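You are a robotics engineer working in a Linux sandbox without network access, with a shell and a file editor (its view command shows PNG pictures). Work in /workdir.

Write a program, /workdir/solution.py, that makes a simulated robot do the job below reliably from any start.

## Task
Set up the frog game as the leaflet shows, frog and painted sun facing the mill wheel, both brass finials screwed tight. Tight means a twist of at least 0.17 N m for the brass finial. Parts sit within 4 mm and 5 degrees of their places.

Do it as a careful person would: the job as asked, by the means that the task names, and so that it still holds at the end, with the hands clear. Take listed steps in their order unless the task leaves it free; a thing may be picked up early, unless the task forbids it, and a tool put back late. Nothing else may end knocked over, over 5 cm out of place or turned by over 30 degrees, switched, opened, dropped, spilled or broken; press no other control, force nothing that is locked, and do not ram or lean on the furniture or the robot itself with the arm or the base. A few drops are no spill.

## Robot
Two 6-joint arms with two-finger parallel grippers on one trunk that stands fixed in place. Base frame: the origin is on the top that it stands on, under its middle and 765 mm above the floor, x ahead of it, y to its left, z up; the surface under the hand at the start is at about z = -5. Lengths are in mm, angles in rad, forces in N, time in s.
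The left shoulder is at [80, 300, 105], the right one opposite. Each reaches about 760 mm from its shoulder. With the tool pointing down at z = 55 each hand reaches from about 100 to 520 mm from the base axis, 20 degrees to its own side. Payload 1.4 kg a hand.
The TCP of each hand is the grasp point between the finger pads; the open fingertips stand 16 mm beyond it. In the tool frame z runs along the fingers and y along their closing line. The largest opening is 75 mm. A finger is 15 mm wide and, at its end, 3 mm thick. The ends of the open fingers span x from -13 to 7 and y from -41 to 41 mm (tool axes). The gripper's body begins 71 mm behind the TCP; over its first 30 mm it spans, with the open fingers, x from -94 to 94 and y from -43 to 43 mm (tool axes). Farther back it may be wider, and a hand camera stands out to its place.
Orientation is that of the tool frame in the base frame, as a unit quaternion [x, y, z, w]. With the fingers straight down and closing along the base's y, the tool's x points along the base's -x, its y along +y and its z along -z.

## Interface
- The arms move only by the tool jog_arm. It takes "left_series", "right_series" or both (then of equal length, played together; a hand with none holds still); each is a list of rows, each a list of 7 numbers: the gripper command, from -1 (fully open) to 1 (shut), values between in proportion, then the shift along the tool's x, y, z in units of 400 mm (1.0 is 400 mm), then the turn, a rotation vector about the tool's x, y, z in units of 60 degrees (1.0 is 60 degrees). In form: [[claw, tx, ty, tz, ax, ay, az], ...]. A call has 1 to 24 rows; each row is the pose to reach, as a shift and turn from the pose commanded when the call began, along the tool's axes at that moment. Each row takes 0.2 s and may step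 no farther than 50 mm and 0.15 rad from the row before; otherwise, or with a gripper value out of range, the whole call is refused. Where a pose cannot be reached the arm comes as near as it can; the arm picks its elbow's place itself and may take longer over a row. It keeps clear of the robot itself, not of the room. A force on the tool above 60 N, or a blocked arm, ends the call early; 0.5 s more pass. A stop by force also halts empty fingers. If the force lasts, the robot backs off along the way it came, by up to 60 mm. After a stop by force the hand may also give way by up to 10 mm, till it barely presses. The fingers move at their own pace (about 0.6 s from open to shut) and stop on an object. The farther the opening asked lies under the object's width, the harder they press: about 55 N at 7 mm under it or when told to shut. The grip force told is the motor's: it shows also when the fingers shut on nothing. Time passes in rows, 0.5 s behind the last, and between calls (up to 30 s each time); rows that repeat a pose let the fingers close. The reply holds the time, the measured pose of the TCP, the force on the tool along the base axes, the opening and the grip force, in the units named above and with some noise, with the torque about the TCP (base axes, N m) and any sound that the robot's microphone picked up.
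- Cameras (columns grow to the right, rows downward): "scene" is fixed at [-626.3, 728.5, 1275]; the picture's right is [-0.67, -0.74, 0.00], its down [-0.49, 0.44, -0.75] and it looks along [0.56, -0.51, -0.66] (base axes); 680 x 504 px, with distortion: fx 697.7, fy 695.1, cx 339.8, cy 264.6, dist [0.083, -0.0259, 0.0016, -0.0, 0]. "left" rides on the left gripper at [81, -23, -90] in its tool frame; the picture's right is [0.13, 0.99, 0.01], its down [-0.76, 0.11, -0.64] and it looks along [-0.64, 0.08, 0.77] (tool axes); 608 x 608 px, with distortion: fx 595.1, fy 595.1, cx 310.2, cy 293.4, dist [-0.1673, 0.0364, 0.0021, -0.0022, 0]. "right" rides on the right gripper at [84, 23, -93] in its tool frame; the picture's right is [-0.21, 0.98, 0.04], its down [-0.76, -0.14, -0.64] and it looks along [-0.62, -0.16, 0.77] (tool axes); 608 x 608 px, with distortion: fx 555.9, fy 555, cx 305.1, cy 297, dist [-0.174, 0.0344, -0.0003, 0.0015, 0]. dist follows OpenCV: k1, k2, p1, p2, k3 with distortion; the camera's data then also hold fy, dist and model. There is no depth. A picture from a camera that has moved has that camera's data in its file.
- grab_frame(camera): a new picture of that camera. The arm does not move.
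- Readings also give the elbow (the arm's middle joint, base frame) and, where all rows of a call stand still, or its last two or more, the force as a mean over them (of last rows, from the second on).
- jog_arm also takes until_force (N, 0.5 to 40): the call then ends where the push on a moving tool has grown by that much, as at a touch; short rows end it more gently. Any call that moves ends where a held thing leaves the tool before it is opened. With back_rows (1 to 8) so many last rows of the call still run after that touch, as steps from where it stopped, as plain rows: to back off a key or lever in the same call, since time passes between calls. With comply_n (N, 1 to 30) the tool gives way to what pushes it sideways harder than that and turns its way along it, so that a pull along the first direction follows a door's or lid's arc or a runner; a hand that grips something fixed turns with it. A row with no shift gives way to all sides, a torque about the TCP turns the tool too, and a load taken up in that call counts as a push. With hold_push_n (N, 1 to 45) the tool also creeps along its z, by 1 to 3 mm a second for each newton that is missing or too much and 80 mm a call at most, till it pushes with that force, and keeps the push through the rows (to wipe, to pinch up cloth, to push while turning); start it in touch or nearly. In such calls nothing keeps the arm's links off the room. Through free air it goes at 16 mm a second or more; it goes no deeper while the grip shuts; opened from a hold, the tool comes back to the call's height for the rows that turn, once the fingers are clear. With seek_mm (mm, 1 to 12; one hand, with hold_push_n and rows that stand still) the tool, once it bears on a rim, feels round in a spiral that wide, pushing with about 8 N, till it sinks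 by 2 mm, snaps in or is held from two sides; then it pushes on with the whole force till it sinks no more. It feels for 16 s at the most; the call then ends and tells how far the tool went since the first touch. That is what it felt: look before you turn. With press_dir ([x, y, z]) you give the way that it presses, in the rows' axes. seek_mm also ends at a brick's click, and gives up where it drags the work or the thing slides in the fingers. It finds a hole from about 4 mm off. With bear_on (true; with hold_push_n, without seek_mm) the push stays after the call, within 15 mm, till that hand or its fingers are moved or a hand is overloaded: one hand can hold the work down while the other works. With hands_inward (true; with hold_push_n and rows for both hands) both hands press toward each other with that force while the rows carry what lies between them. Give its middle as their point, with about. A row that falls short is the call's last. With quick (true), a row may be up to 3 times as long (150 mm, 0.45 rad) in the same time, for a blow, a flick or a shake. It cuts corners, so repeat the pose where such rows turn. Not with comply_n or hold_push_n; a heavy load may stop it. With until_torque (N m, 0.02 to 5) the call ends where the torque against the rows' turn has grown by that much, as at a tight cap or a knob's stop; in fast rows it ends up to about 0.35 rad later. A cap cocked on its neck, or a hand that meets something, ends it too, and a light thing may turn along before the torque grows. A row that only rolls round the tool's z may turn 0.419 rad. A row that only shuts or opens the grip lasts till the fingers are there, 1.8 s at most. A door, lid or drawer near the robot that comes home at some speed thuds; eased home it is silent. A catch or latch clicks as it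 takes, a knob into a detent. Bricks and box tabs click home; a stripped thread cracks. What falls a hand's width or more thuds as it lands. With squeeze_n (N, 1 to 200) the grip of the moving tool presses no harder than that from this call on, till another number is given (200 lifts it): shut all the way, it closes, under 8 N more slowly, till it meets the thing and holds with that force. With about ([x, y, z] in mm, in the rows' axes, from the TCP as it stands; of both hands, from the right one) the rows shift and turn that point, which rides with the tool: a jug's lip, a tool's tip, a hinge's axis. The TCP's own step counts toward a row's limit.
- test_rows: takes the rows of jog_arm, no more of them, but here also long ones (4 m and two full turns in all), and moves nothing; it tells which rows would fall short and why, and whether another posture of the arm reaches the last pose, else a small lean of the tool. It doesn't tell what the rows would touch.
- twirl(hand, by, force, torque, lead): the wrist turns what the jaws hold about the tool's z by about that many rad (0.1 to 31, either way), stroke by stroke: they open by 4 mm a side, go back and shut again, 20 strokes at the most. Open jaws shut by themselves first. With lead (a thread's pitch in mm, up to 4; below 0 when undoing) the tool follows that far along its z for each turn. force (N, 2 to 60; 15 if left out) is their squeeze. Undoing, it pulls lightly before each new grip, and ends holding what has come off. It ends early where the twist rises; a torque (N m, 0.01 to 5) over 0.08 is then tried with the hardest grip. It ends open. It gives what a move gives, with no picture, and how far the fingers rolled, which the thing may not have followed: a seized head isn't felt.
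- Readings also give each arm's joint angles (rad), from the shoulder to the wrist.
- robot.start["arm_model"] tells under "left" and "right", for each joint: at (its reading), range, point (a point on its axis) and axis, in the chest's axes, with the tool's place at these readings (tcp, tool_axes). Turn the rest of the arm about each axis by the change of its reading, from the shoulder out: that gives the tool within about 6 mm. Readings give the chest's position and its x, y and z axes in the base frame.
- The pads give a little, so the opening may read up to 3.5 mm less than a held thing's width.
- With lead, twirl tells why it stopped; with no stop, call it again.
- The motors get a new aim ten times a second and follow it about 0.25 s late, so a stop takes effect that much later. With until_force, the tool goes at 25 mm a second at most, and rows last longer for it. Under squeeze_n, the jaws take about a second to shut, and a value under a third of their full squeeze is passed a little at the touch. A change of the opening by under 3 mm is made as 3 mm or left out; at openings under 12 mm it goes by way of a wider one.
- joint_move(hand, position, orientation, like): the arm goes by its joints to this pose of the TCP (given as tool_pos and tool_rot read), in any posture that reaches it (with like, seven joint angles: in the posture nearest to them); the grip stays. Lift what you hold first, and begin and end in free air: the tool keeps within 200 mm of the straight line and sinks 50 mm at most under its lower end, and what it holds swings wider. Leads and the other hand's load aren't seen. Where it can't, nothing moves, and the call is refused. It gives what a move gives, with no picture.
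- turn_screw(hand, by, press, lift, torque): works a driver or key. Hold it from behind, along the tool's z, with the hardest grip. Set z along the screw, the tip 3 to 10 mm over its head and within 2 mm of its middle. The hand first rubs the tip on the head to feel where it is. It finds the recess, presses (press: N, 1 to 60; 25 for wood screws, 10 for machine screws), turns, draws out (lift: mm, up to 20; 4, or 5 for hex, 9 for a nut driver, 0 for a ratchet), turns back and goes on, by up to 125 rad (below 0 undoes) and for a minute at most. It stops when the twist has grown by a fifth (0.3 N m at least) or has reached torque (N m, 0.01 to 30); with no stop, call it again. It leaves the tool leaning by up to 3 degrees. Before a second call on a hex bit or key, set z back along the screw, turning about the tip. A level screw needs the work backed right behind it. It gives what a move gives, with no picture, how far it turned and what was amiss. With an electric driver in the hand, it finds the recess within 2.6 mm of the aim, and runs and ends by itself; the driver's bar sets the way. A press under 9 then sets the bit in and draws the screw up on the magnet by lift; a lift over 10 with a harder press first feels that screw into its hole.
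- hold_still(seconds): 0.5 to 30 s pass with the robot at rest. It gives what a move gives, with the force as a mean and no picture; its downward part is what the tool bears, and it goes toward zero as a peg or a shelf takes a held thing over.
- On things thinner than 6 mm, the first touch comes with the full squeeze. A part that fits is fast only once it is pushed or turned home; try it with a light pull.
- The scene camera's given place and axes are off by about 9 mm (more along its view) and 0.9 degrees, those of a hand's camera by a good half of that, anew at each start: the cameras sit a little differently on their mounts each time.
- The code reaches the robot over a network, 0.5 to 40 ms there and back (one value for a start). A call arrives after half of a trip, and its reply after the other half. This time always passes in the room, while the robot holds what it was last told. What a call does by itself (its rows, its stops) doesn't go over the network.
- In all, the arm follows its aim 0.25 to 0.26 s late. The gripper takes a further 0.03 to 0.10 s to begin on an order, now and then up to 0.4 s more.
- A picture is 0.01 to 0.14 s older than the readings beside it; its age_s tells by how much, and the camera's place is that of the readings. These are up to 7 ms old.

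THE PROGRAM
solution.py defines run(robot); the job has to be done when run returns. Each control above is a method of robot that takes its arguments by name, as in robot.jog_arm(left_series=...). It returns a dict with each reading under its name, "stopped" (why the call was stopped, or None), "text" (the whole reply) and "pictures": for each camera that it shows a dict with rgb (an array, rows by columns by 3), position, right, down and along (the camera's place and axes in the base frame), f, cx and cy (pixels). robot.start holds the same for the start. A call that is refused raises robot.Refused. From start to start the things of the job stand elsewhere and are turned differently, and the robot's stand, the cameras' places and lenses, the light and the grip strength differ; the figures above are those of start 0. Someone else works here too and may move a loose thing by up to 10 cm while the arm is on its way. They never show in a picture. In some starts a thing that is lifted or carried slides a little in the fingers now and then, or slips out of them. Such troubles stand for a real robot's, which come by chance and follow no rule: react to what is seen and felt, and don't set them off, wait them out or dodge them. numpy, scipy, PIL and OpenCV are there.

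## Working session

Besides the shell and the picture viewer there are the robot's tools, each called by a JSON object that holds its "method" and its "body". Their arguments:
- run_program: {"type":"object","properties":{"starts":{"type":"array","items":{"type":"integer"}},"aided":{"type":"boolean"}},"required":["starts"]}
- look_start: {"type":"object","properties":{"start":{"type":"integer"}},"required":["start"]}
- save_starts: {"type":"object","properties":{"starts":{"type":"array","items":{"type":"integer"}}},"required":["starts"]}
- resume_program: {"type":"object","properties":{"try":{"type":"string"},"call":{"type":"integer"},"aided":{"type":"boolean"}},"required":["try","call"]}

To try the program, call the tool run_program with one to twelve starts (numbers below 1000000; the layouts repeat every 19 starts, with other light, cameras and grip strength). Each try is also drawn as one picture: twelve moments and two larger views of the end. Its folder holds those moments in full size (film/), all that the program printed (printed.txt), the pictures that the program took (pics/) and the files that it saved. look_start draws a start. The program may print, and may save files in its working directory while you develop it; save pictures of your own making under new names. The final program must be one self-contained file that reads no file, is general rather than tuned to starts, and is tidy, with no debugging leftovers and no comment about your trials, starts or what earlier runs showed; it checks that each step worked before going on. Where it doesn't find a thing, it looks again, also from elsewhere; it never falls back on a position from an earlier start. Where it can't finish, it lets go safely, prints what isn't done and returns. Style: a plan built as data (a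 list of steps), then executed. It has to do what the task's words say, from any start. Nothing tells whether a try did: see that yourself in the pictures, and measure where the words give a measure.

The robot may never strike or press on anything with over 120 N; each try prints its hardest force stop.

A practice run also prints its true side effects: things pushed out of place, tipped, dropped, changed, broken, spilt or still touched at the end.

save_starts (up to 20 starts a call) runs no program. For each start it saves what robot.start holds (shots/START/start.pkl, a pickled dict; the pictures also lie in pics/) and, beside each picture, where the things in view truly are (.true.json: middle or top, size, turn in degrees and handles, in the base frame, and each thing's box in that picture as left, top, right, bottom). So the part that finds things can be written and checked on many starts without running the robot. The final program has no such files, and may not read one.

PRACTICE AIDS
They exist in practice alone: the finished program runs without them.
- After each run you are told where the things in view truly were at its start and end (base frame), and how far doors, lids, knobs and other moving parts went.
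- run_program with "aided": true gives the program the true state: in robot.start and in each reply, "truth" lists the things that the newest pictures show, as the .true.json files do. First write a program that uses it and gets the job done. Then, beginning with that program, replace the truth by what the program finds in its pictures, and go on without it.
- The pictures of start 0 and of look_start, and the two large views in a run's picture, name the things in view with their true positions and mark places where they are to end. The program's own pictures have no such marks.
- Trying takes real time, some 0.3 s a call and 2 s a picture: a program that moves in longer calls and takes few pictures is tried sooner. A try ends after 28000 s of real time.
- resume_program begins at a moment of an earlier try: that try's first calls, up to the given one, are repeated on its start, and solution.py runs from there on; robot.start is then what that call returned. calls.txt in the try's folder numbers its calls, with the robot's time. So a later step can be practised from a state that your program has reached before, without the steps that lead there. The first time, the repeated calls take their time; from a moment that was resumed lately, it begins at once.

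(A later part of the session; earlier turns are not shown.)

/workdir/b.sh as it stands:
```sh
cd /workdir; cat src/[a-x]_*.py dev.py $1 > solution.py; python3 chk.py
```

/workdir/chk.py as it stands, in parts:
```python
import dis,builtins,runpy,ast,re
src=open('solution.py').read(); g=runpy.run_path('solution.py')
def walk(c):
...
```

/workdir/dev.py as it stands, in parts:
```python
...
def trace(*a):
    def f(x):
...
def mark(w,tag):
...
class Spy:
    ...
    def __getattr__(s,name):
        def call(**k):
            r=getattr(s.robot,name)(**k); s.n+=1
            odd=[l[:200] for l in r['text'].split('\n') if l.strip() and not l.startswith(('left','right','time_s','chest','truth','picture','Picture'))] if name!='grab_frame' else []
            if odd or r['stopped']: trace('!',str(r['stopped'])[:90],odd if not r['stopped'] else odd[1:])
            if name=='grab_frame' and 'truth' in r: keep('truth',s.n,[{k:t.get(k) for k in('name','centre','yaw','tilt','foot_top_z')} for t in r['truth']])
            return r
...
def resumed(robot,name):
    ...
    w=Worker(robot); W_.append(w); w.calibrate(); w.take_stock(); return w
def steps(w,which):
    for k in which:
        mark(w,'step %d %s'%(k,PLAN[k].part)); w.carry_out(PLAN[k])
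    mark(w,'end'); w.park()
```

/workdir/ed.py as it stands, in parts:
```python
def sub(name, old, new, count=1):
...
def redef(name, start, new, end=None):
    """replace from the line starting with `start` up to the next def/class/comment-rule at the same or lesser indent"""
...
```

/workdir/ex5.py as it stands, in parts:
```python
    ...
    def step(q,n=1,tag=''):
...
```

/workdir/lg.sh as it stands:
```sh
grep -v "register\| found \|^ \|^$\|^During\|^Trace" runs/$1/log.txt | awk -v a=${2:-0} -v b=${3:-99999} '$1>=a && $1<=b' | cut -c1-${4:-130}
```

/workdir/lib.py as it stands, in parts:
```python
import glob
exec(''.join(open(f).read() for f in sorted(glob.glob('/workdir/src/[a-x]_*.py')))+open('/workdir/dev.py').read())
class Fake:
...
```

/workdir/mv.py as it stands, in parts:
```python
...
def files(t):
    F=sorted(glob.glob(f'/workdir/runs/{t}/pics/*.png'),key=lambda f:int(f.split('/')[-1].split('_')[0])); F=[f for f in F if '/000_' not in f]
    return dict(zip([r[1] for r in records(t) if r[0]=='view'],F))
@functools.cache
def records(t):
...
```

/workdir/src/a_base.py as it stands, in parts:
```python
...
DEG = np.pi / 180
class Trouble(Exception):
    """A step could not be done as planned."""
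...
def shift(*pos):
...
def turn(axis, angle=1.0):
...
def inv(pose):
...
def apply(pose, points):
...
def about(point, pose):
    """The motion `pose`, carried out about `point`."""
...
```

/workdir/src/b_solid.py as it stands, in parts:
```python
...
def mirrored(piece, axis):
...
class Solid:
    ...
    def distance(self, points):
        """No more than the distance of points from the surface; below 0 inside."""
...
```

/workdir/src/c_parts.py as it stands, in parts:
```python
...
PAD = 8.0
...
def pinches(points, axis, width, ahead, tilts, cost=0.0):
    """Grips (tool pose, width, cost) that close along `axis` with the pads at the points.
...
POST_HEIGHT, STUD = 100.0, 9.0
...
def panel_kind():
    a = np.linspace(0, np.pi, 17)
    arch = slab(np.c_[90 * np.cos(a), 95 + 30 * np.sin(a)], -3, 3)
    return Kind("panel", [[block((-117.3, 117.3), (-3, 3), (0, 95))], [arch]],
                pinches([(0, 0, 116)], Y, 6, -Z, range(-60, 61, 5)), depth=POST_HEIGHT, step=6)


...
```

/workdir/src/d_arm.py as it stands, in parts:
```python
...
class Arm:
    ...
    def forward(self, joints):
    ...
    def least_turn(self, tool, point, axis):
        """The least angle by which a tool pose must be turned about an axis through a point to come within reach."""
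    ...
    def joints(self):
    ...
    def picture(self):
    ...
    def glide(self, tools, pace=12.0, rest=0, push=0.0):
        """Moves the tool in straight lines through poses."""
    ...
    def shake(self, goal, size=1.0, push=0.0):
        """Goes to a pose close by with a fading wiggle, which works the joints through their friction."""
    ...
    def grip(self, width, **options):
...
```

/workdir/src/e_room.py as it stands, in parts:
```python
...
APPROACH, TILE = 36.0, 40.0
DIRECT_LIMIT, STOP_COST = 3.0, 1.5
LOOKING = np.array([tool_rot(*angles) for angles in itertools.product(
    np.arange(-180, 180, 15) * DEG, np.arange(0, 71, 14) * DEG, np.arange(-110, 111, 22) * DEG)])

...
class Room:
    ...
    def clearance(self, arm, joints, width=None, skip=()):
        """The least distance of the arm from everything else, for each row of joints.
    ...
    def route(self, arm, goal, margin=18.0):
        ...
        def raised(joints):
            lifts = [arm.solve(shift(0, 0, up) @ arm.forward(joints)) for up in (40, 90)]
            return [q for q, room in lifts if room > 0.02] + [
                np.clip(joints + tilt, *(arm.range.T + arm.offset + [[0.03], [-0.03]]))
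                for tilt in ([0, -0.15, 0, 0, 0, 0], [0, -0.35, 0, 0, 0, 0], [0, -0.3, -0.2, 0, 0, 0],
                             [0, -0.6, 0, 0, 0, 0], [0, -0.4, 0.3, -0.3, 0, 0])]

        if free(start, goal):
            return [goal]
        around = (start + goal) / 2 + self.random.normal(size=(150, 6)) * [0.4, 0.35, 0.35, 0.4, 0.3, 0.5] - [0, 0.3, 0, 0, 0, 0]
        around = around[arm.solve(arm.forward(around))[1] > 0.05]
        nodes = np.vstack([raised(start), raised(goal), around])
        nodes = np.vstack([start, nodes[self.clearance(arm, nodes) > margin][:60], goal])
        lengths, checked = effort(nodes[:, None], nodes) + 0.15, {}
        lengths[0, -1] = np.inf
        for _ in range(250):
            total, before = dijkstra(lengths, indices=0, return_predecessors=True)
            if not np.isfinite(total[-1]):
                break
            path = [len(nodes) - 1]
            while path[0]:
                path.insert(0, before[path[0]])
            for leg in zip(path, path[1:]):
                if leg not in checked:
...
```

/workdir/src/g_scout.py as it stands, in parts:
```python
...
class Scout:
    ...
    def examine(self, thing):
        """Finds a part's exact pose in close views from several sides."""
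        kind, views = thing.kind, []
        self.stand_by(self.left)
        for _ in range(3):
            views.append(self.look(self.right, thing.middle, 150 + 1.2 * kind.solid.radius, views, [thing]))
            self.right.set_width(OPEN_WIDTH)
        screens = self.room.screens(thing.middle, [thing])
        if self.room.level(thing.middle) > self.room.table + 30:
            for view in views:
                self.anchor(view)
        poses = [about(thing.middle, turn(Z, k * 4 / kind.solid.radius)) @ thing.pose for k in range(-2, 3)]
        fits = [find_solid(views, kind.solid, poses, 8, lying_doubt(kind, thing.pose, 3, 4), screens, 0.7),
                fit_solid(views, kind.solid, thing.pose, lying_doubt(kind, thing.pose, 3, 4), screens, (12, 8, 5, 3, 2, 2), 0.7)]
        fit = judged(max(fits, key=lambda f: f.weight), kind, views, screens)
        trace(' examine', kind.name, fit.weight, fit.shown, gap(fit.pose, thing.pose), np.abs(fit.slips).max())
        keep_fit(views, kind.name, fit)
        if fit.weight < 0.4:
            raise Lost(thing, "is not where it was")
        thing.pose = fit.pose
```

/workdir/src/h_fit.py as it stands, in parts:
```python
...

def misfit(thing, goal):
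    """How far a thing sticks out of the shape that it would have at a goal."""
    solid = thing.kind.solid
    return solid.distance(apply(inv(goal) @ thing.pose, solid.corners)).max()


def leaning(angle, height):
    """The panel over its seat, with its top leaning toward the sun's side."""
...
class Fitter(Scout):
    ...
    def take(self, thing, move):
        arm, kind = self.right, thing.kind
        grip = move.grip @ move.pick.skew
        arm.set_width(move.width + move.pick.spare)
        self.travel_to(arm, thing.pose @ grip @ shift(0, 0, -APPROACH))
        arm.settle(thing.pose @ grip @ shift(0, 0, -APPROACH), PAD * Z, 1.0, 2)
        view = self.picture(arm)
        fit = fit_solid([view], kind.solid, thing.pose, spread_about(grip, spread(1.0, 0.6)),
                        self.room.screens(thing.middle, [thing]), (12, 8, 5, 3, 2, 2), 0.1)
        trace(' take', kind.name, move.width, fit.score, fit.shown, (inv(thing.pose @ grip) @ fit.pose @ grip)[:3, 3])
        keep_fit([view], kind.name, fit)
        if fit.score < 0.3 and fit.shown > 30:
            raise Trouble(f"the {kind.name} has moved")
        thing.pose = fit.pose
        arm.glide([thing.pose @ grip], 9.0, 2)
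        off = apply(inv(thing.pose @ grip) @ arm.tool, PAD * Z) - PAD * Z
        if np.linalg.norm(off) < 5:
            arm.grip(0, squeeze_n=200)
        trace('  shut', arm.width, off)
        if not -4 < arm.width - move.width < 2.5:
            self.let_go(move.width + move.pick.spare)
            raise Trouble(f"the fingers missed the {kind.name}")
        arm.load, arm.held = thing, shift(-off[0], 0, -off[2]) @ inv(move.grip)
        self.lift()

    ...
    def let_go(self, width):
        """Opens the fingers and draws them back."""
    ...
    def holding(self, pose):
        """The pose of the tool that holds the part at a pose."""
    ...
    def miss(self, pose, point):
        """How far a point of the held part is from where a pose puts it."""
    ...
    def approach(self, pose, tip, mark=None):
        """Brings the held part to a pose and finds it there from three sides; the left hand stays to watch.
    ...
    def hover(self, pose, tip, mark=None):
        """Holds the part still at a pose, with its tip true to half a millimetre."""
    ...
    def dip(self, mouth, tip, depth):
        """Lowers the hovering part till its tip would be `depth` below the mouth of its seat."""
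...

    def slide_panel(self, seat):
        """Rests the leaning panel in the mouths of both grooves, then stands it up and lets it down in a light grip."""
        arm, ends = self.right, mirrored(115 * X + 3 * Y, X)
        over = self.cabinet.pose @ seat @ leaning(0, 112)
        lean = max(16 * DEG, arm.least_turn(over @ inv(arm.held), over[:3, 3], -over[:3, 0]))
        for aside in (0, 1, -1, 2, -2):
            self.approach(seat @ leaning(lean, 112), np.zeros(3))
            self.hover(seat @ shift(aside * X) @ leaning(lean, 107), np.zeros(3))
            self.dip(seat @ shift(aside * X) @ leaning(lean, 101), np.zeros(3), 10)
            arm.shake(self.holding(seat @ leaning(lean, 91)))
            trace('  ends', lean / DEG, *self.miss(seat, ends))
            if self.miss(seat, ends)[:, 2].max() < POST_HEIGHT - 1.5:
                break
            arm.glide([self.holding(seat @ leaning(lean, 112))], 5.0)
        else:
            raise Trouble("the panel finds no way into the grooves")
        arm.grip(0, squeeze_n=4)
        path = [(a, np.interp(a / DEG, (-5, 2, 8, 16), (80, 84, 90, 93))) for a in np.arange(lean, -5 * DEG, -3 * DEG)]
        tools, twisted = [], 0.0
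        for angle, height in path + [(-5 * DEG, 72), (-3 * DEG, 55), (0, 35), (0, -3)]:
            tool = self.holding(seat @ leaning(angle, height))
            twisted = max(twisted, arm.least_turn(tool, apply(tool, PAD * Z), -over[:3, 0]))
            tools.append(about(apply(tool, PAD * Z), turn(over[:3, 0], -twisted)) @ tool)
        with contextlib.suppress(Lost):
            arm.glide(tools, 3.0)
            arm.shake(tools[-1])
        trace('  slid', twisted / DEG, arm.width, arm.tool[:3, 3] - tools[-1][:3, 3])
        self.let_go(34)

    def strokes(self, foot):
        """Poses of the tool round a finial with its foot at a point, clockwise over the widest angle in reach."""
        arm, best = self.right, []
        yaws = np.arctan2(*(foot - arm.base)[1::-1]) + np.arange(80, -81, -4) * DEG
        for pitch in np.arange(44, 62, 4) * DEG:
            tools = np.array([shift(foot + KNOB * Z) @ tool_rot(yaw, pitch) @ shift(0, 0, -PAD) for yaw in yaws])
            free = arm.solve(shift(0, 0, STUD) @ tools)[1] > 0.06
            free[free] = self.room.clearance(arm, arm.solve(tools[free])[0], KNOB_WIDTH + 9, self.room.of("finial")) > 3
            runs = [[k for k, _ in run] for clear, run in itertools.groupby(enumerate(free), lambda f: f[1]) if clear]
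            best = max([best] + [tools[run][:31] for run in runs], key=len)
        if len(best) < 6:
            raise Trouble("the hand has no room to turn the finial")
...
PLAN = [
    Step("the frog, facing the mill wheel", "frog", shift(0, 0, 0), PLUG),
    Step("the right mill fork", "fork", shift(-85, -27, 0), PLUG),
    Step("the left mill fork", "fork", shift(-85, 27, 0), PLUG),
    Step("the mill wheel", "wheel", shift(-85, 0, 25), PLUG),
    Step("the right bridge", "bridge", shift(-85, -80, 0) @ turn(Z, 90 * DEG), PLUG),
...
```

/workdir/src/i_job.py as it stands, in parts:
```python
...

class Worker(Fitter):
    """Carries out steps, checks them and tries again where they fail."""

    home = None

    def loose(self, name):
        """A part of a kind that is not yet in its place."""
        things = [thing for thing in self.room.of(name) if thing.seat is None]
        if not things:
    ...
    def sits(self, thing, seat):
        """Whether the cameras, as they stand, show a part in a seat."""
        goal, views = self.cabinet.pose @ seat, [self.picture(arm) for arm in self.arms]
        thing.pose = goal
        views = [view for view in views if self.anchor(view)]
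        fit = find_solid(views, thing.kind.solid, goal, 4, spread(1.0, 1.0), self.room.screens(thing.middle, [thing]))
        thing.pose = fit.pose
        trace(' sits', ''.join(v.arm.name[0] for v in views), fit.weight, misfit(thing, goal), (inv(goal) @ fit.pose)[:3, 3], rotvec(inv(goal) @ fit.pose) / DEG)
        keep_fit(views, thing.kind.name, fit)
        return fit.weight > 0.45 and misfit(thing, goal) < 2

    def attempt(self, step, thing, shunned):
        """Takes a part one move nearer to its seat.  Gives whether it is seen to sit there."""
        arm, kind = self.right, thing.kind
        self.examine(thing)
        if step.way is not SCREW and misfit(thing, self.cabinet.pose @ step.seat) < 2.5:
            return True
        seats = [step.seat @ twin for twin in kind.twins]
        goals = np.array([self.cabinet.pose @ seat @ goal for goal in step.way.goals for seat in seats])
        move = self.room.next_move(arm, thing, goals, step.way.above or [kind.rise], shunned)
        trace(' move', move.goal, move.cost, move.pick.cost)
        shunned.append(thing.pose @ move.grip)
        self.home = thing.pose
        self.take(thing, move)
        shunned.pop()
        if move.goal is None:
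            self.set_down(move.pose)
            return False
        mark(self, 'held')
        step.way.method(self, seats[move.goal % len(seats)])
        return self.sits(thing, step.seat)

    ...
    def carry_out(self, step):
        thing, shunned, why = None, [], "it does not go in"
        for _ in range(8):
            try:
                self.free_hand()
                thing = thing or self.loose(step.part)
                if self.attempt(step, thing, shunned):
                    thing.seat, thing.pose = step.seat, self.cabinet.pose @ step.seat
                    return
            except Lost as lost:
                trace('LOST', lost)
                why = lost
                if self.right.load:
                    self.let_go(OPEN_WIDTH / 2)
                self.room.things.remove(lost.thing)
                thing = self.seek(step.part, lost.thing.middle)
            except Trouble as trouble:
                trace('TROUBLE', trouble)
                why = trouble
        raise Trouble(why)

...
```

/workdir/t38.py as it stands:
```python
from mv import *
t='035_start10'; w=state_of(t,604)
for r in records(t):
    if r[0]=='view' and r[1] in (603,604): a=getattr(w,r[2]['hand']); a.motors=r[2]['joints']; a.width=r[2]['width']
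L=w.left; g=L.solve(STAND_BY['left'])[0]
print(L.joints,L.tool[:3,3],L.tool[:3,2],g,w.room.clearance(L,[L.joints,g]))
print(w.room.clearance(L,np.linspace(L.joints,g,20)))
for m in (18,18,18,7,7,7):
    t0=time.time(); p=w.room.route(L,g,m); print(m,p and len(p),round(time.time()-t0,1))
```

```bash
cd /workdir; python3 - <<'EOF'
from ed import *
sub('e_','''            return [q for q, room in lifts if room > 0.02] + [
                np.clip(joints + tilt, *(arm.range.T + arm.offset + [[0.03], [-0.03]]))
                for tilt in ([0, -0.15, 0, 0, 0, 0], [0, -0.35, 0, 0, 0, 0], [0, -0.3, -0.2, 0, 0, 0],
                             [0, -0.6, 0, 0, 0, 0], [0, -0.4, 0.3, -0.3, 0, 0])]
''','''            fold = FOLDED - joints[1:4]
            bends = [(-0.15, 0, 0), (-0.35, 0, 0), (-0.3, -0.2, 0), (-0.6, 0, 0), (-0.4, 0.3, -0.3), fold / 2, fold]
            return [q for q, room in lifts if room > 0.02] + [
                np.clip(joints + [0, *bend, 0, 0], *(arm.range.T + arm.offset + [[0.03], [-0.03]])) for bend in bends]
''')
sub('e_','''DIRECT_LIMIT, STOP_COST = 3.0, 1.5
''','''DIRECT_LIMIT, STOP_COST = 3.0, 1.5
FOLDED = np.array([-0.6, 1.6, 1.2])
''')
sub('g_','if fit.weight < 0.4:\n            raise Lost','if fit.weight < 0.4 + kind.solid.radius / 900:\n            raise Lost')
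sub('c_','pinches([(0, 0, 116)], Y, 6','pinches([(0, 0, 112)], Y, 6')
sub('h_','''            raise Trouble(f"the fingers missed the {kind.name}")
''','''            raise Trouble(f"the fingers missed the {kind.name}")
''')
redef('h_','    def slide_panel','''
    def slide_panel(self, seat):
        """Rests the leaning panel in the mouths of both grooves, since the hand can't hold it upright so high.

        The loosened fingers then stand it up, and let it down in a light grip.
        """
        arm, ends = self.right, mirrored(115 * X + 3 * Y, X)
        over = self.cabinet.pose @ seat @ leaning(0, 112)
        lean = max(16 * DEG, arm.least_turn(over @ inv(arm.held), over[:3, 3], -over[:3, 0]))
        for aside in (0, 1, -1, 2, -2):
            self.approach(seat @ leaning(lean, 112), np.zeros(3))
            self.hover(seat @ shift(aside * X) @ leaning(lean, 108), np.zeros(3))
            self.dip(seat @ shift(aside * X) @ leaning(lean, 102), np.zeros(3), 10)
            arm.shake(self.holding(seat @ leaning(lean, 92)))
            trace('  ends', lean / DEG, *self.miss(seat, ends))
            if self.miss(seat, ends)[:, 2].max() < POST_HEIGHT - 2.5:
                break
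            arm.glide([self.holding(seat @ leaning(lean, 112))], 5.0)
        else:
            raise Trouble("the panel finds no way into the grooves")
        mark(self, 'mouths')
        rising = [(a, np.interp(a, (5, 8, 16, 40), (90, 92, 94, 96))) for a in np.linspace(lean / DEG, 5, 12)]
        tools, twisted = [], 0.0
        for angle, height in rising + [(2, 84), (-5, 80), (-5, 72), (-3, 55), (-2, 35), (-2, -3)]:
            tool = self.holding(seat @ leaning(angle * DEG, height))
            twisted = max(twisted, arm.least_turn(tool, apply(tool, PAD * Z), -over[:3, 0]))
            tools.append(about(apply(tool, PAD * Z), turn(over[:3, 0], -twisted)) @ tool)
        arm.load, arm.burden = None, 0.0
        arm.glide(tools[:1])
        arm.grip(11 + 17 * np.sin(twisted))
        arm.glide(tools[:len(rising)], 5.0, 2)
        for a in self.arms: self.picture(a)  # trace
        arm.grip(0, squeeze_n=4)
        trace('  erect', twisted / DEG, arm.width, arm.tool[:3, 3] - tools[len(rising) - 1][:3, 3])
        for a in self.arms: self.picture(a)  # trace
        arm.glide(tools[len(rising):], 3.0)
        arm.shake(tools[-1])
        trace('  slid', arm.width, arm.tool[:3, 3] - tools[-1][:3, 3])
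        self.let_go(36)
''')
EOF
python3 t38.py | tail -6
python3 - <<'EOF'
s=open('/workdir/dev.py').read()
s=s.replace("""        mark(w,'step %d %s'%(k,PLAN[k].part)); w.carry_out(PLAN[k])
""","""        mark(w,'step %d %s'%(k,PLAN[k].part))
        try: w.carry_out(PLAN[k])
        except Trouble as e:
            trace('FAILED',k,e); print('FAILED',k,e)
            if not go_on: break
""").replace("def steps(w,which):","def steps(w,which,go_on=False):")
open('/workdir/dev.py','w').write(s)
from ed import *
sub('i_','for _ in range(8):','for _ in range(ATTEMPTS):')
sub('i_','class Worker(Fitter):','ATTEMPTS = 8\n\n\nclass Worker(Fitter):')
EOF
cat > ex14.py <<'EOF'
ATTEMPTS=2
def main(robot):
    steps(resumed(robot,'035_start10/s604.pkl'),range(7,13),True)
EOF
sh b.sh ex14.py
```

```text
18 None 0.8
18 None 1.0
18 None 1.0
7 None 0.8
7 None 1.0
7 3 0.8
ATTR? min 1306
ATTR? min 969
ATTR? clip 1307
```

```bash
cd /workdir; cat >> t38.py <<'EOF'
a=L.joints.copy(); a[1:4]=FOLDED; b=g.copy(); b[1:4]=FOLDED
for p,q in ((L.joints,a),(a,b),(b,g)): print(w.room.clearance(L,np.linspace(p,q,14)).round()); print(L.forward(np.linspace(p,q,14))[:,:3,3].T.round())
EOF
python3 t38.py | tail -12
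```

```text
[36. 36. 36. 36. 36. 36. 36. 36. 36. 36. 36. 36. 36. 36.]
[[ 539.  522.  502.  481.  457.  432.  406.  379.  351.  323.  295.  268.  241.  215.]
 [-171. -156. -140. -122. -102.  -80.  -58.  -35.  -11.   13.   37.   60.   84.  106.]
 [ 184.  219.  252.  282.  308.  331.  350.  366.  378.  386.  389.  390.  386.  379.]]
[36. 36. 36. 24. 36. 27. -2. -4. 16. 36. 36. 36. 36. 36.]
[[215. 243. 264. 278. 286. 288. 284. 275. 262. 246. 227. 206. 183. 158.]
 [106. 137. 172. 208. 246. 282. 317. 350. 380. 407. 431. 452. 471. 486.]
 [379. 373. 367. 362. 356. 352. 347. 343. 340. 337. 335. 333. 332. 331.]]
[36. 36. 36. 36. 36. 36. 36. 36. 36. 36. 36. 36. 36. 36.]
[[158. 158. 158. 157. 157. 156. 156. 155. 154. 153. 153. 152. 151. 150.]
 [486. 485. 485. 484. 483. 482. 480. 479. 478. 476. 475. 473. 472. 470.]
 [331. 326. 320. 314. 309. 303. 298. 292. 287. 281. 276. 271. 265. 260.]]
```

```bash
cd /workdir; sed -i 's/FOLDED = np.array(\[-0.6, 1.6, 1.2\])/FOLDED = np.array([-0.65, 1.8, 1.4])/' src/e_room.py; python3 t38.py | sed -n 3,8p; sh b.sh ex14.py >/dev/null
```

```text
18 3 0.7
18 None 1.1
18 3 1.0
7 2 0.7
7 2 0.9
7 3 0.8
```

```bash
cd /workdir; sed -i 's/for _ in range(250):/for _ in range(500):/' src/e_room.py; sh b.sh ex14.py >/dev/null
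```

```text
(no output)
```

{"method": "resume_program", "body": {"try": "035_start10", "call": 604, "aided": true}}

```text
start 10: the program ran to its end; ended at 1494 s after 189 calls; force stops 0; side effects: sp side1 is still touched; picture: runs/037_start10/film.png
truly, at the start (base frame, mm): frog game cabinet middle [404.0, -251.0, 30.0], turned -94.0 degrees; grooved post middle [273.0, -46.0, 78.0], turned -91.0 degrees; side fence middle [344.0, 73.0, 64.0], turned -91.0 degrees; mill fork middle [315.0, -435.0, 34.0], turned -86.0 degrees; arched bridge middle [121.0, -635.0, 24.0], turned 140.0 degrees; grooved post middle [413.0, -48.0, 78.0], turned -176.0 degrees; side fence middle [343.0, 13.0, 64.0], turned -91.0 degrees; mill fork middle [311.0, -495.0, 34.0], turned -94.0 degrees; arched bridge middle [251.0, -641.0, 16.0], turned 138.0 degrees; sun panel middle [345.0, 133.0, 77.0], turned -1.0 degrees; mill wheel middle [302.0, -552.0, 24.0], turned -94.0 degrees; brass frog middle [247.0, -422.0, 42.0], turned 112.0 degrees; brass finial middle [403.0, -590.0, 24.0], turned 21.0 degrees; crown capper middle [402.0, 456.0, 184.0], turned -4.0 degrees; unsealed sauce bottle middle [552.0, 213.0, 106.0], turned -37.0 degrees; frog board middle [299.0, -524.0, 16.0], turned -94.0 degrees
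truly, at the end (base frame, mm): frog game cabinet middle [405.0, -252.0, 30.0], turned -94.0 degrees; grooved post middle [505.0, -384.0, 102.0], turned 176.0 degrees; side fence middle [344.0, 72.0, 64.0], turned -91.0 degrees; mill fork middle [318.0, -272.0, 72.0], turned -94.0 degrees; arched bridge middle [326.0, -165.0, 74.0], turned -94.0 degrees; grooved post middle [523.0, -135.0, 102.0], turned 176.0 degrees; side fence middle [190.0, -292.0, 229.0], turned -84.0 degrees; mill fork middle [322.0, -218.0, 72.0], turned -94.0 degrees; arched bridge middle [314.0, -325.0, 74.0], turned 86.0 degrees; sun panel middle [515.0, -260.0, 124.0], turned -94.0 degrees; mill wheel middle [320.0, -243.0, 85.0], turned -94.0 degrees; brass frog middle [401.0, -251.0, 81.0], turned -95.0 degrees; frog board middle [299.0, -528.0, 16.0], turned -94.0 degrees; fence board middle [344.0, 42.0, 19.0], turned -91.0 degrees
truly, parts that move: capper bell slides from 0 (shut) to 20 (open) mm: -0 at the start, -0 to -0 on the way, -0 at the end
FAILED 9 the left arm finds no way
FAILED 10 the left arm finds no way
FAILED 11 the left arm finds no way
FAILED 12 the left arm finds no way
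```

```bash
cd /workdir; sh lg.sh 037_start10 650 9999 140 | grep -v "locate 1" | head -120
```

```text
650   dip [0.1 -0.2 -7.6]
654   lowered 1 [0.6 -0.4 -0.8] [-0.1 0.0 0.0]
659  sits l 0.88 1.79 [0.4 -0.5 -0.1] [0.5 0.4 0.6]
659 ## step 8 panel
668  examine panel 0.83 1596.30 (0.52 0.00) 1.53
668  move 9 4.13 0
673  take panel 6 0.91 435.88 [0.3 -0.0 -0.1]
675   shut 5.50 [-0.0 0.6 0.3]
676   lift 0 0 [-0.8 -0.6 33.2]
677   weight 0.87 5.50
677 ## held
686    locate 3 [0.1, 0.1, 0.1] 0.88 1007 [-0.7 1.5 0.4] [0.1 0.1 -0.1] 0.32
694   hover [-0.1 -0.7 1.1] [-0.1 0.1 -0.2]
699   hover [0.0 -0.1 -0.3] [-0.1 -0.1 -0.1]
703   dip [1.0 -0.6 -5.7]
704   ends 36.00 [0.8 -0.8 94.3] [1.4 -0.8 95.2]
704 ## mouths
710   erect 42.00 0.00 [1.0 -0.4 -0.7]
715   slid 0.00 [2.9 -2.4 18.6]
720  sits l 0.75 4.62 [-2.2 1.3 1.6] [-1.1 -0.6 0.7]
729  examine panel 0.72 781.75 (3.34 0.02) 0.36
729 ## step 9 fence
736  examine fence 0.85 1471.65 (0.70 0.00) 0.46
736  move 0 0.67 0
741  take fence 6 0.89 294.50 [-0.3 -0.0 -0.5]
743   shut 5.20 [-0.7 -0.2 -2.6]
744   lift 0 0 [-1.5 -1.3 33.8]
745   weight 0.45 5.20
745 ## held
765 TROUBLE the left arm finds no place to look from
768 TROUBLE the left arm finds no way
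768 FAILED 9 the left arm finds no way
768 ## step 10 fence
771 TROUBLE the left arm finds no way
774 TROUBLE the left arm finds no way
774 FAILED 10 the left arm finds no way
774 ## step 11 finial
777 TROUBLE the left arm finds no way
780 TROUBLE the left arm finds no way
780 FAILED 11 the left arm finds no way
780 ## step 12 finial
783 TROUBLE the left arm finds no way
786 TROUBLE the left arm finds no way
786 FAILED 12 the left arm finds no way
786 ## end
```

```bash
cd /workdir; awk '$1>=745 && $1<=770' runs/037_start10/log.txt | cut -c1-260 | head -20; tail -5 runs/037_start10/calls.txt | cut -c1-300; python3 mv.py 037_start10 370 v705-720 729
```

```text
745   weight 0.45 5.20
745 ## held
765 TROUBLE the left arm finds no place to look from
768 TROUBLE the left arm finds no way
768 FAILED 9 the left arm finds no way
768 ## step 10 fence
789 1489.2 s jog_arm
790 1490.0 s jog_arm
791 1490.8 s jog_arm
792 1491.5 s jog_arm
793 1494.5 s jog_arm
```

View /workdir/v/a.png

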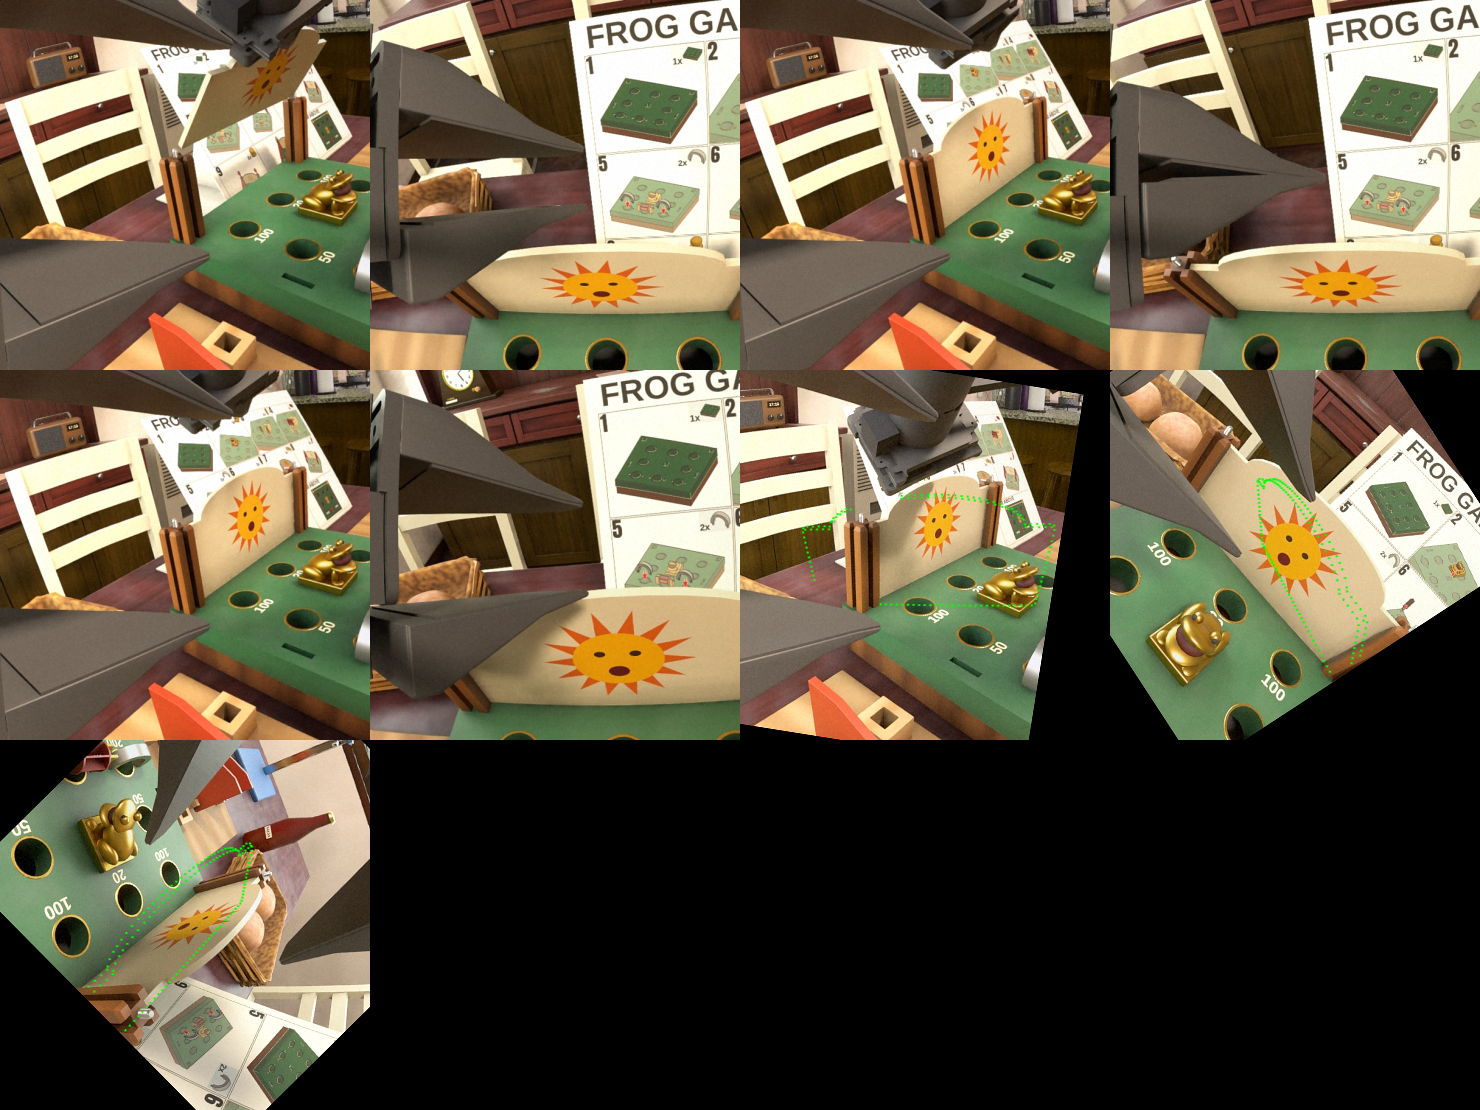

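```bash
cd /workdir; ls runs/037_start10/pics | head -8; python3 - <<'EOF'
from ed import *
s=open('/workdir/src/h_fit.py').read()
i=s.index("        rising = [(a, np.interp"); j=s.index("        self.let_go(36)")
s=s[:i]+'''        rising = [(angle, np.interp(angle, (12, 40), (93, 96))) for angle in np.linspace(lean / DEG, 12, 8)]
        sinking = [(8, 90), (2, 84), (-4, 78), (-4, 70), (-2, 50), (-2, -3)]
        tools = [self.holding(seat @ leaning(angle * DEG, height)) for angle, height in rising + sinking]
        twisted = max(arm.least_turn(tool, apply(tool, PAD * Z), -over[:3, 0]) for tool in tools)
        tools = [about(apply(tool, PAD * Z), turn(over[:3, 0], -twisted * min(1, k / 7))) @ tool
                 for k, tool in enumerate(tools)]
        arm.load, arm.burden = None, 0.0
        arm.glide(tools[:1])
        arm.grip(12 + 17 * np.sin(twisted))
        arm.glide(tools[:8], 5.0, 2)
        arm.grip(0, squeeze_n=4)
        trace('  erect', twisted / DEG, arm.width, arm.tool[:3, 3] - tools[7][:3, 3])
        for tool in tools[8:]:
            if arm.width > 3:
                arm.glide([tool], 3.0)
            trace('  slid', arm.width, arm.tool[:3, 3] - tool[:3, 3])
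'''+s[j:]
open('/workdir/src/h_fit.py','w').write(s)
redef('h_','def misfit','''
def in_place(thing, goal):
    """Whether a thing fills the shape that it would have at a goal, to 2 mm and 2 degrees."""
    solid, off = thing.kind.solid, inv(goal) @ thing.pose
    return (np.linalg.norm(apply(off, solid.middle) - solid.middle) < 2.2
            and solid.distance(apply(off, solid.corners)).max() < 1.5 + 2 * DEG * solid.radius)
''')
sub('i_','fit.weight, misfit(thing, goal), ','fit.weight, ')
sub('i_','misfit(thing, goal) < 2','in_place(thing, goal)')
sub('i_','misfit(thing, self.cabinet.pose @ step.seat) < 2.5','in_place(thing, self.cabinet.pose @ step.seat)')
s=open('/workdir/dev.py').read()
s=s.replace("if l.strip() and not l.startswith(('left','right',","if 'reach' in l or l.strip() and not l.startswith(('left_','right_',")
open('/workdir/dev.py','w').write(s)
s=open('/workdir/mv.py').read()
s=s.replace("    return dict(zip([r[1] for r in records(t) if r[0]=='view'],F))","    return dict(zip([r[1] for r in records(t) if r[0]=='view'][::-1],F[::-1]))")
open('/workdir/mv.py','w').write(s)
EOF
cat > ex14.py <<'EOF'
ATTEMPTS=2
def main(robot):
    steps(resumed(robot,'035_start10/s604.pkl'),[7,8,11,9,10,12],True)
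EOF
sh b.sh ex14.py
```

```text
662_left.json
662_left.png
667_right.json
667_right.png
669_right.json
669_right.png
672_right.json
672_right.png
ATTR? min 1306
ATTR? min 969
ATTR? clip 1307
```

{"method": "resume_program", "body": {"try": "035_start10", "call": 604, "aided": true}}

```text
start 10: the program ran to its end; ended at 2785 s after 769 calls; force stops 0; side effects: none; picture: runs/038_start10/film.png
truly, at the start (base frame, mm): frog game cabinet middle [404.0, -251.0, 30.0], turned -94.0 degrees; grooved post middle [273.0, -46.0, 78.0], turned -91.0 degrees; side fence middle [344.0, 73.0, 64.0], turned -91.0 degrees; mill fork middle [315.0, -435.0, 34.0], turned -86.0 degrees; arched bridge middle [121.0, -635.0, 24.0], turned 140.0 degrees; grooved post middle [413.0, -48.0, 78.0], turned -176.0 degrees; side fence middle [343.0, 13.0, 64.0], turned -91.0 degrees; mill fork middle [311.0, -495.0, 34.0], turned -94.0 degrees; arched bridge middle [251.0, -641.0, 16.0], turned 138.0 degrees; sun panel middle [345.0, 133.0, 77.0], turned -1.0 degrees; mill wheel middle [302.0, -552.0, 24.0], turned -94.0 degrees; brass frog middle [247.0, -422.0, 42.0], turned 112.0 degrees; brass finial middle [403.0, -590.0, 24.0], turned 21.0 degrees; crown capper middle [402.0, 456.0, 184.0], turned -4.0 degrees; unsealed sauce bottle middle [552.0, 213.0, 106.0], turned -37.0 degrees; frog board middle [299.0, -524.0, 16.0], turned -94.0 degrees
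truly, at the end (base frame, mm): frog game cabinet middle [402.0, -215.0, 30.0], turned -97.0 degrees; grooved post middle [457.0, -397.0, 21.0], turned 47.0 degrees; side fence middle [438.0, -93.0, 103.0], turned -97.0 degrees; mill fork middle [314.0, -231.0, 72.0], turned -97.0 degrees; arched bridge middle [328.0, -125.0, 74.0], turned -97.0 degrees; grooved post middle [527.0, -105.0, 102.0], turned 172.0 degrees; side fence middle [407.0, -342.0, 103.0], turned -97.0 degrees; mill fork middle [321.0, -177.0, 72.0], turned -97.0 degrees; arched bridge middle [308.0, -284.0, 74.0], turned 83.0 degrees; sun panel middle [633.0, -211.0, 2.0], turned -82.0 degrees; mill wheel middle [318.0, -203.0, 85.0], turned -97.0 degrees; brass frog middle [399.0, -214.0, 81.0], turned -98.0 degrees; brass finial middle [527.0, -105.0, 177.0], turned 99.0 degrees; brass finial middle [526.0, -427.0, 13.0], turned -111.0 degrees; frog board middle [299.0, -528.0, 16.0], turned -94.0 degrees
truly, parts that move: capper bell slides from 0 (shut) to 20 (open) mm: -0 at the start, -0 to -0 on the way, -0 at the end
FAILED 11 the finial is not to be seen in the fingers
```

```bash
cd /workdir; sh lg.sh 038_start10 695 9999 240 | grep -v "locate 1" | head -120
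```

```text
696   hover [-1.1 -0.9 0.6] [-0.1 0.2 0.0]
697 ! None ["right joints allow a turn about the tool's z of: [3.142, -1.047]"]
698 ! None ["right joints allow a turn about the tool's z of: [3.142, -1.047]"]
699 ! None ["right joints allow a turn about the tool's z of: [3.142, -1.047]"]
701   hover [0.5 -0.2 -0.3] [0.1 -0.1 -0.0]
702 ! None ["right joints allow a turn about the tool's z of: [3.142, -1.047]"]
703 ! None ["right joints allow a turn about the tool's z of: [3.142, -1.047]"]
704 ! None ["right joints allow a turn about the tool's z of: [3.142, -1.047]"]
705 ! None ["right joints allow a turn about the tool's z of: [3.142, -1.047]"]
705   dip [1.5 -1.9 -5.2]
706 ! None ["right joints allow a turn about the tool's z of: [3.142, -1.047]"]
706   ends 37.00 [1.7 -1.9 94.7] [1.7 -1.9 95.3]
706 ## mouths
707 ! None ["right joints allow a turn about the tool's z of: [3.142, -1.047]"]
708 ! None ["right joints allow a turn about the tool's z of: [3.142, -1.047]"]
709 ! None ["right joints allow a turn about the tool's z of: [3.142, -0.873]"]
710 ! None ["right joints allow a turn about the tool's z of: [3.142, -0.873]"]
710   erect 41.00 20.40 [-0.6 -0.3 1.0]
711 ! None ["right joints allow a turn about the tool's z of: [3.142, -1.047]"]
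711   slid 20.00 [-2.3 -0.7 3.6]
712 ! None ["right joints allow a turn about the tool's z of: [3.142, -1.047]"]
712   slid 18.50 [-5.2 -1.0 7.1]
713 ! None ["right joints allow a turn about the tool's z of: [0.175, -0.873]"]
713   slid 18.10 [-4.0 -0.0 -2.4]
714 ! stopped in row 4 (right hand): the held thing left the tool; the commanded pose is now the ['stopped in row 4 (right hand): the held thing left the tool; the commanded pose is now the measured one']
714   slid 0.00 [-2.6 -0.4 3.4]
714   slid 0.00 [1.5 -0.7 23.3]
714   slid 0.00 [1.5 -0.7 76.3]
715 ! None ["right joints allow a turn about the tool's z of: [0.349, -0.873]"]
716 ! None ["right joints allow a turn about the tool's z of: [0.349, -0.873]"]
717 ! None ["right joints allow a turn about the tool's z of: [0.349, -1.047]"]
719  sits rl 0.67 [-0.3 -0.2 -0.5] [-0.2 0.0 -0.1]
719 ## step 11 finial
720 ! None ["left joints allow a turn about the tool's z of: [2.269, -2.269]"]
721 ! None ["left joints allow a turn about the tool's z of: [2.443, -2.269]"]
722 ! None ["right joints allow a turn about the tool's z of: [1.745, -2.618]"]
723 ! None ["right joints allow a turn about the tool's z of: [1.745, -2.618]"]
725 ! None ["right joints allow a turn about the tool's z of: [0.349, -4.014]"]
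726 ! None ["right joints allow a turn about the tool's z of: [0.175, -4.189]"]
728 ! None ["right joints allow a turn about the tool's z of: [2.094, -2.269]"]
729 ! None ["right joints allow a turn about the tool's z of: [2.967, -0.873]"]
730  examine finial 0.60 492.14 (1.48 0.30) 2.44
730  move 0 0.91 0
731 ! None ["right joints allow a turn about the tool's z of: [0.698, -3.84]"]
732 ! None ["right joints allow a turn about the tool's z of: [0.175, -1.92]"]
733 ! None ["right joints allow a turn about the tool's z of: [0.175, -1.92]"]
734  take finial 25 0.61 167.36 [0.4 0.6 -0.3]
735 ! None ["right joints allow a turn about the tool's z of: [0.349, -1.745]"]
736 ! None ["right joints allow a turn about the tool's z of: [0.349, -1.745]"]
736   shut 24.80 [-0.0 0.0 1.0]
737 ! None ["right joints allow a turn about the tool's z of: [0.349, -1.745]"]
737   lift 0 0 [-0.2 0.7 17.1]
738 ! None ["right joints allow a turn about the tool's z of: [0.349, -1.745]"]
738   weight 0.49 24.80
738 ## held
739 ! None ["right joints allow a turn about the tool's z of: [1.571, -2.618]"]
740 ! None ["right joints allow a turn about the tool's z of: [2.094, -1.92]"]
741 ! None ["left joints allow a turn about the tool's z of: [1.571, -2.094]"]
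742 ! None ["left joints allow a turn about the tool's z of: [0.698, -3.316]"]
743 ! None ["left joints allow a turn about the tool's z of: [0.0, -4.014]"]
745 ! None ["left joints allow a turn about the tool's z of: [2.443, -1.571]"]
746 ! None ["left joints allow a turn about the tool's z of: [0.175, -0.698]"]
748     mark right 0.82 239.56 [1.3 -0.3 -0.1]
748    locate 3 [0.1, 0.1, 0.1] 0.64 351 [0.8 0.4 -0.2] [0.3 -0.6 -0.1] 0.06
748    locate 8 [0.1, 0.1, 0.1] 0.65 347 [1.0 0.3 -0.4] [0.3 -1.5 -0.2] 0.12
749 ! None ["left joints allow a turn about the tool's z of: [1.745, -2.269]"]
750 ! None ["left joints allow a turn about the tool's z of: [0.0, -4.014]"]
751 ! None ["right joints allow a turn about the tool's z of: [2.094, -1.92]"]
752 ! None ["right joints allow a turn about the tool's z of: [2.094, -1.92]"]
753 ! None ["right joints allow a turn about the tool's z of: [2.094, -1.92]"]
754 ! None ["right joints allow a turn about the tool's z of: [2.094, -1.92]"]
756     mark right 0.85 224.95 [0.7 -0.7 0.0]
756    locate 8 [0.1, 0.1] 0.65 235 [-0.2 0.5 0.0] [0.4 0.4 -0.2] 0.04
756   hover [-0.9 0.3 0.1] [0.0 0.4 -0.0]
757 ! None ["right joints allow a turn about the tool's z of: [2.094, -1.92]"]
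758 ! None ["right joints allow a turn about the tool's z of: [2.094, -1.92]"]
760     mark right 0.84 228.79 [1.3 -0.2 0.0]
760    locate 8 [0.1, 0.1] 0.64 239 [-0.2 -0.5 -0.3] [0.2 -0.6 -0.1] 0.11
760   hover [-0.1 -0.0 0.7] [0.1 0.1 0.1]
761 ! None ["right joints allow a turn about the tool's z of: [2.094, -1.92]"]
762 ! None ["right joints allow a turn about the tool's z of: [2.094, -1.92]"]
763 ! None ["right joints allow a turn about the tool's z of: [2.094, -1.92]"]
764 ! None ["right joints allow a turn about the tool's z of: [2.094, -1.92]"]
764   dip [0.8 -0.3 -2.7]
765 ! None ["right joints allow a turn about the tool's z of: [2.094, -1.92]"]
766 ! None ["right joints allow a turn about the tool's z of: [3.316, -0.873]"]
767 ! None ["right joints allow a turn about the tool's z of: [3.316, -0.873]"]
768 ! None ["right joints allow a turn about the tool's z of: [1.047, -2.269]"]
769 ! None ["right joints allow a turn about the tool's z of: [0.873, -2.443]"]
769   stroke 0 31 25.20 0.87 [-3.7 -9.0 29.0]
770 ! None ["right joints allow a turn about the tool's z of: [0.873, -2.443]"]
771 ! None ["right joints allow a turn about the tool's z of: [3.316, -0.873]"]
772 ! None ["right joints allow a turn about the tool's z of: [3.316, -0.873]"]
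773 ! None ["right joints allow a turn about the tool's z of: [1.047, -2.269]"]
774 ! None ["right joints allow a turn about the tool's z of: [0.873, -2.443]"]
774   stroke 1 31 24.40 -0.93 [-2.6 -17.1 28.7]
775 ! None ["right joints allow a turn about the tool's z of: [0.873, -3.316]"]
776 ! None ["right joints allow a turn about the tool's z of: [3.316, -0.873]"]
777 ! None ["right joints allow a turn about the tool's z of: [3.316, -0.873]"]
778 ! None ["right joints allow a turn about the tool's z of: [1.047, -2.269]"]
779 ! None ["right joints allow a turn about the tool's z of: [0.873, -2.443]"]
779   stroke 2 31 24.40 -0.93 [-2.9 -16.4 28.0]
780 ! None ["right joints allow a turn about the tool's z of: [0.873, -3.316]"]
781 ! None ["right joints allow a turn about the tool's z of: [3.316, -0.873]"]
782 ! None ["right joints allow a turn about the tool's z of: [3.316, -0.873]"]
783 ! None ["right joints allow a turn about the tool's z of: [1.047, -2.269]"]
784 ! None ["right joints allow a turn about the tool's z of: [0.873, -2.443]"]
784   stroke 3 31 24.40 -0.33 [-3.9 -15.2 26.1]
785 ! None ["right joints allow a turn about the tool's z of: [0.873, -2.443]"]
786 ! None ["right joints allow a turn about the tool's z of: [3.316, -0.873]"]
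787 ! None ["right joints allow a turn about the tool's z of: [3.316, -0.873]"]
788 ! None ["right joints allow a turn about the tool's z of: [1.047, -2.269]"]
789 ! None ["right joints allow a turn about the tool's z of: [0.873, -2.443]"]
789   stroke 4 31 25.20 -0.86 [-4.3 -13.9 28.0]
790 ! None ["right joints allow a turn about the tool's z of: [0.873, -3.316]"]
791 ! None ["right joints allow a turn about the tool's z of: [3.316, -0.873]"]
792 ! None ["right joints allow a turn about the tool's z of: [3.316, -0.873]"]
793 ! None ["right joints allow a turn about the tool's z of: [1.047, -2.269]"]
794 ! None ["right joints allow a turn about the tool's z of: [0.873, -2.443]"]
794   stroke 5 31 25.20 -0.96 [-3.6 -14.8 29.3]
```

```bash
cd /workdir; sed -i "s/not l.startswith(('left_','right_',/not l.startswith(('left','right',/" dev.py; sed -i '/joints allow a turn/d' runs/038_start10/log.txt; sh lg.sh 038_start10 795 9999 110 | grep -v "locate\|mark\|hover\|weight\|lift\|move" | head -150
```

```text
799   stroke 6 31 24.80 -1.10 [-3.7 -14.7 28.1]
804   stroke 7 31 25.20 -0.72 [-3.8 -14.1 28.3]
809   stroke 8 31 25.20 -0.67 [-3.1 -14.1 28.3]
814   stroke 9 31 24.80 -1.09 [-3.7 -14.7 26.9]
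819   stroke 10 31 25.20 -0.75 [-4.0 -14.3 27.1]
824   stroke 11 31 25.20 -0.87 [-3.6 -14.3 27.6]
829   stroke 12 31 25.20 -0.66 [-4.2 -14.6 26.3]
834   stroke 13 31 25.20 -0.60 [-4.3 -13.5 27.0]
839   stroke 14 31 25.20 -0.70 [-4.3 -14.4 26.5]
844   stroke 15 31 25.20 -0.96 [-3.9 -14.0 25.8]
849   stroke 16 31 25.20 -0.70 [-4.5 -13.9 25.2]
854   stroke 17 31 24.80 0.28 [-3.5 -16.0 25.1]
858 ! stopped in row 9 (right hand): the held thing left the tool; the commanded pose is now the ['stopped in 
858   stroke 18 31 0.00 -0.00 [10.9 -6.3 32.0]
861 TROUBLE the finial does not go tight
872  examine finial 0.48 449.78 (13.11 0.38) 4.48
876  take finial 25 0.54 157.21 [-0.6 0.6 0.1]
878   shut 24.80 [-0.3 -1.1 -1.3]
880 ## held
893 CABINET (37.03 0.05)
937   dip [30.9 0.4 14.6]
938   shaken [30.3 0.3 14.3]
939   shaken [29.1 0.3 14.4]
940   shaken [28.6 0.2 14.2]
970   dip [-1.6 -0.3 4.7]
971   shaken [-1.0 0.4 4.9]
972   shaken [-0.9 -1.3 4.8]
973   shaken [-0.8 -1.3 4.8]
986 CABINET (1.04 0.00)
1000 CABINET (1.03 0.00)
1000 TROUBLE the finial is not to be seen in the fingers
1000 FAILED 11 the finial is not to be seen in the fingers
1000 ## step 9 fence
1005   set down [-0.2 -1.3 9.2]
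1017  examine fence 0.44 1437.97 (16.50 0.05) 3.01
1017 LOST the fence is not where it was
1032 survey 6 1136 [41.0 1.0 0.0 0.0]
1040  examine fence 0.83 1485.64 (0.49 0.00) 1.17
1044  take fence 6 0.89 300.68 [-0.5 -0.2 -0.7]
1046   shut 5.20 [1.0 -1.2 -0.6]
1048 ## held
1074   dip [0.4 0.2 -6.5]
1075   slide 6.00 [1.9 0.7 0.0]
1076   slide 6.00 [0.5 0.4 -0.7]
1077   slide 6.00 [0.4 -1.0 -1.1]
1078   slide 6.00 [-0.0 -0.8 -2.8]
1097   dip [0.0 -0.1 -6.8]
1099   lowered 1 [-0.5 -0.5 -0.5] [-0.2 -0.4 0.1]
1104  sits rl 0.76 [-0.3 -0.7 -0.6] [0.1 -0.0 0.2]
1104 ## step 10 fence
1114  examine fence 0.47 1399.92 (19.99 0.09) 2.25
1114 LOST the fence is not where it was
1129 survey 6 1126 [44.0 0.0 0.0 0.0]
1137  examine fence 0.84 1493.48 (0.22 0.00) 0.98
1141  take fence 6 0.90 269.00 [-0.4 0.3 -0.2]
1143   shut 5.20 [-0.8 -1.4 -1.3]
1145 ## held
1173   dip [-0.1 -0.2 -5.8]
1174   slide 6.00 [0.1 1.1 0.3]
1175   slide 6.00 [1.0 0.2 0.8]
1176   slide 6.00 [0.9 -0.1 1.0]
1177   slide 6.00 [-0.1 0.0 1.3]
1202   dip [-0.2 -0.4 -5.8]
1204   lowered 1 [-0.2 -1.1 -0.7] [0.2 -0.4 0.0]
1209  sits rl 0.71 [-0.4 0.2 -0.5] [0.3 -0.2 -0.0]
1209 ## step 12 finial
1220  examine finial 0.54 490.70 (4.42 0.03) 2.80
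1225  take finial 25 0.65 166.47 [-1.2 -0.4 -1.2]
1227   shut 25.20 [1.2 -0.1 -0.7]
1229 ## held
1271   dip [1.2 0.1 -2.8]
1275   stroke 0 26 25.20 0.26 [-0.1 -1.3 26.9]
1279   stroke 1 26 25.20 0.22 [1.4 -0.4 26.2]
1283   stroke 2 26 25.20 0.17 [0.1 -0.9 26.3]
1287   stroke 3 26 25.50 0.01 [-0.7 0.0 26.0]
1291   stroke 4 26 25.20 0.14 [0.7 -0.1 23.6]
1295   stroke 5 26 25.20 0.36 [-0.2 -0.6 26.2]
1299   stroke 6 26 25.50 0.37 [0.2 -0.4 24.5]
1303   stroke 7 26 25.20 0.10 [0.1 -0.2 24.3]
1307   stroke 8 26 25.50 -0.14 [0.4 -0.8 23.9]
1311   stroke 9 26 25.20 0.13 [0.4 -0.1 23.6]
1315   stroke 10 26 25.50 -0.02 [0.6 -1.0 22.7]
1319   stroke 11 26 25.20 0.09 [0.5 -0.6 24.4]
1323   stroke 12 26 25.20 0.55 [-0.5 -0.2 23.9]
1327   stroke 13 26 25.50 0.26 [0.8 -1.1 22.5]
1331   stroke 14 26 25.20 0.02 [1.1 0.1 23.4]
1335   stroke 15 26 25.20 -0.06 [0.5 -0.6 23.0]
1339   stroke 16 26 25.20 0.40 [0.1 -1.1 22.6]
1343   stroke 17 26 25.20 0.24 [0.7 -0.2 21.8]
1347   stroke 18 26 25.20 0.25 [-0.1 -0.8 22.3]
1351   stroke 19 26 25.20 0.15 [0.2 0.3 21.0]
1355   stroke 20 26 25.20 0.02 [0.7 -0.7 20.7]
1359   stroke 21 26 25.20 1.69 [1.2 -0.3 21.5]
1364   tighten 3 1.65 [0.1 -0.1 0.3]
1365   tighten 5 2.91 [0.0 -0.0 0.6]
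1370  sits l 0.52 [-0.0 1.0 -0.1] [-0.4 0.7 -0.0]
1370 ## end
```

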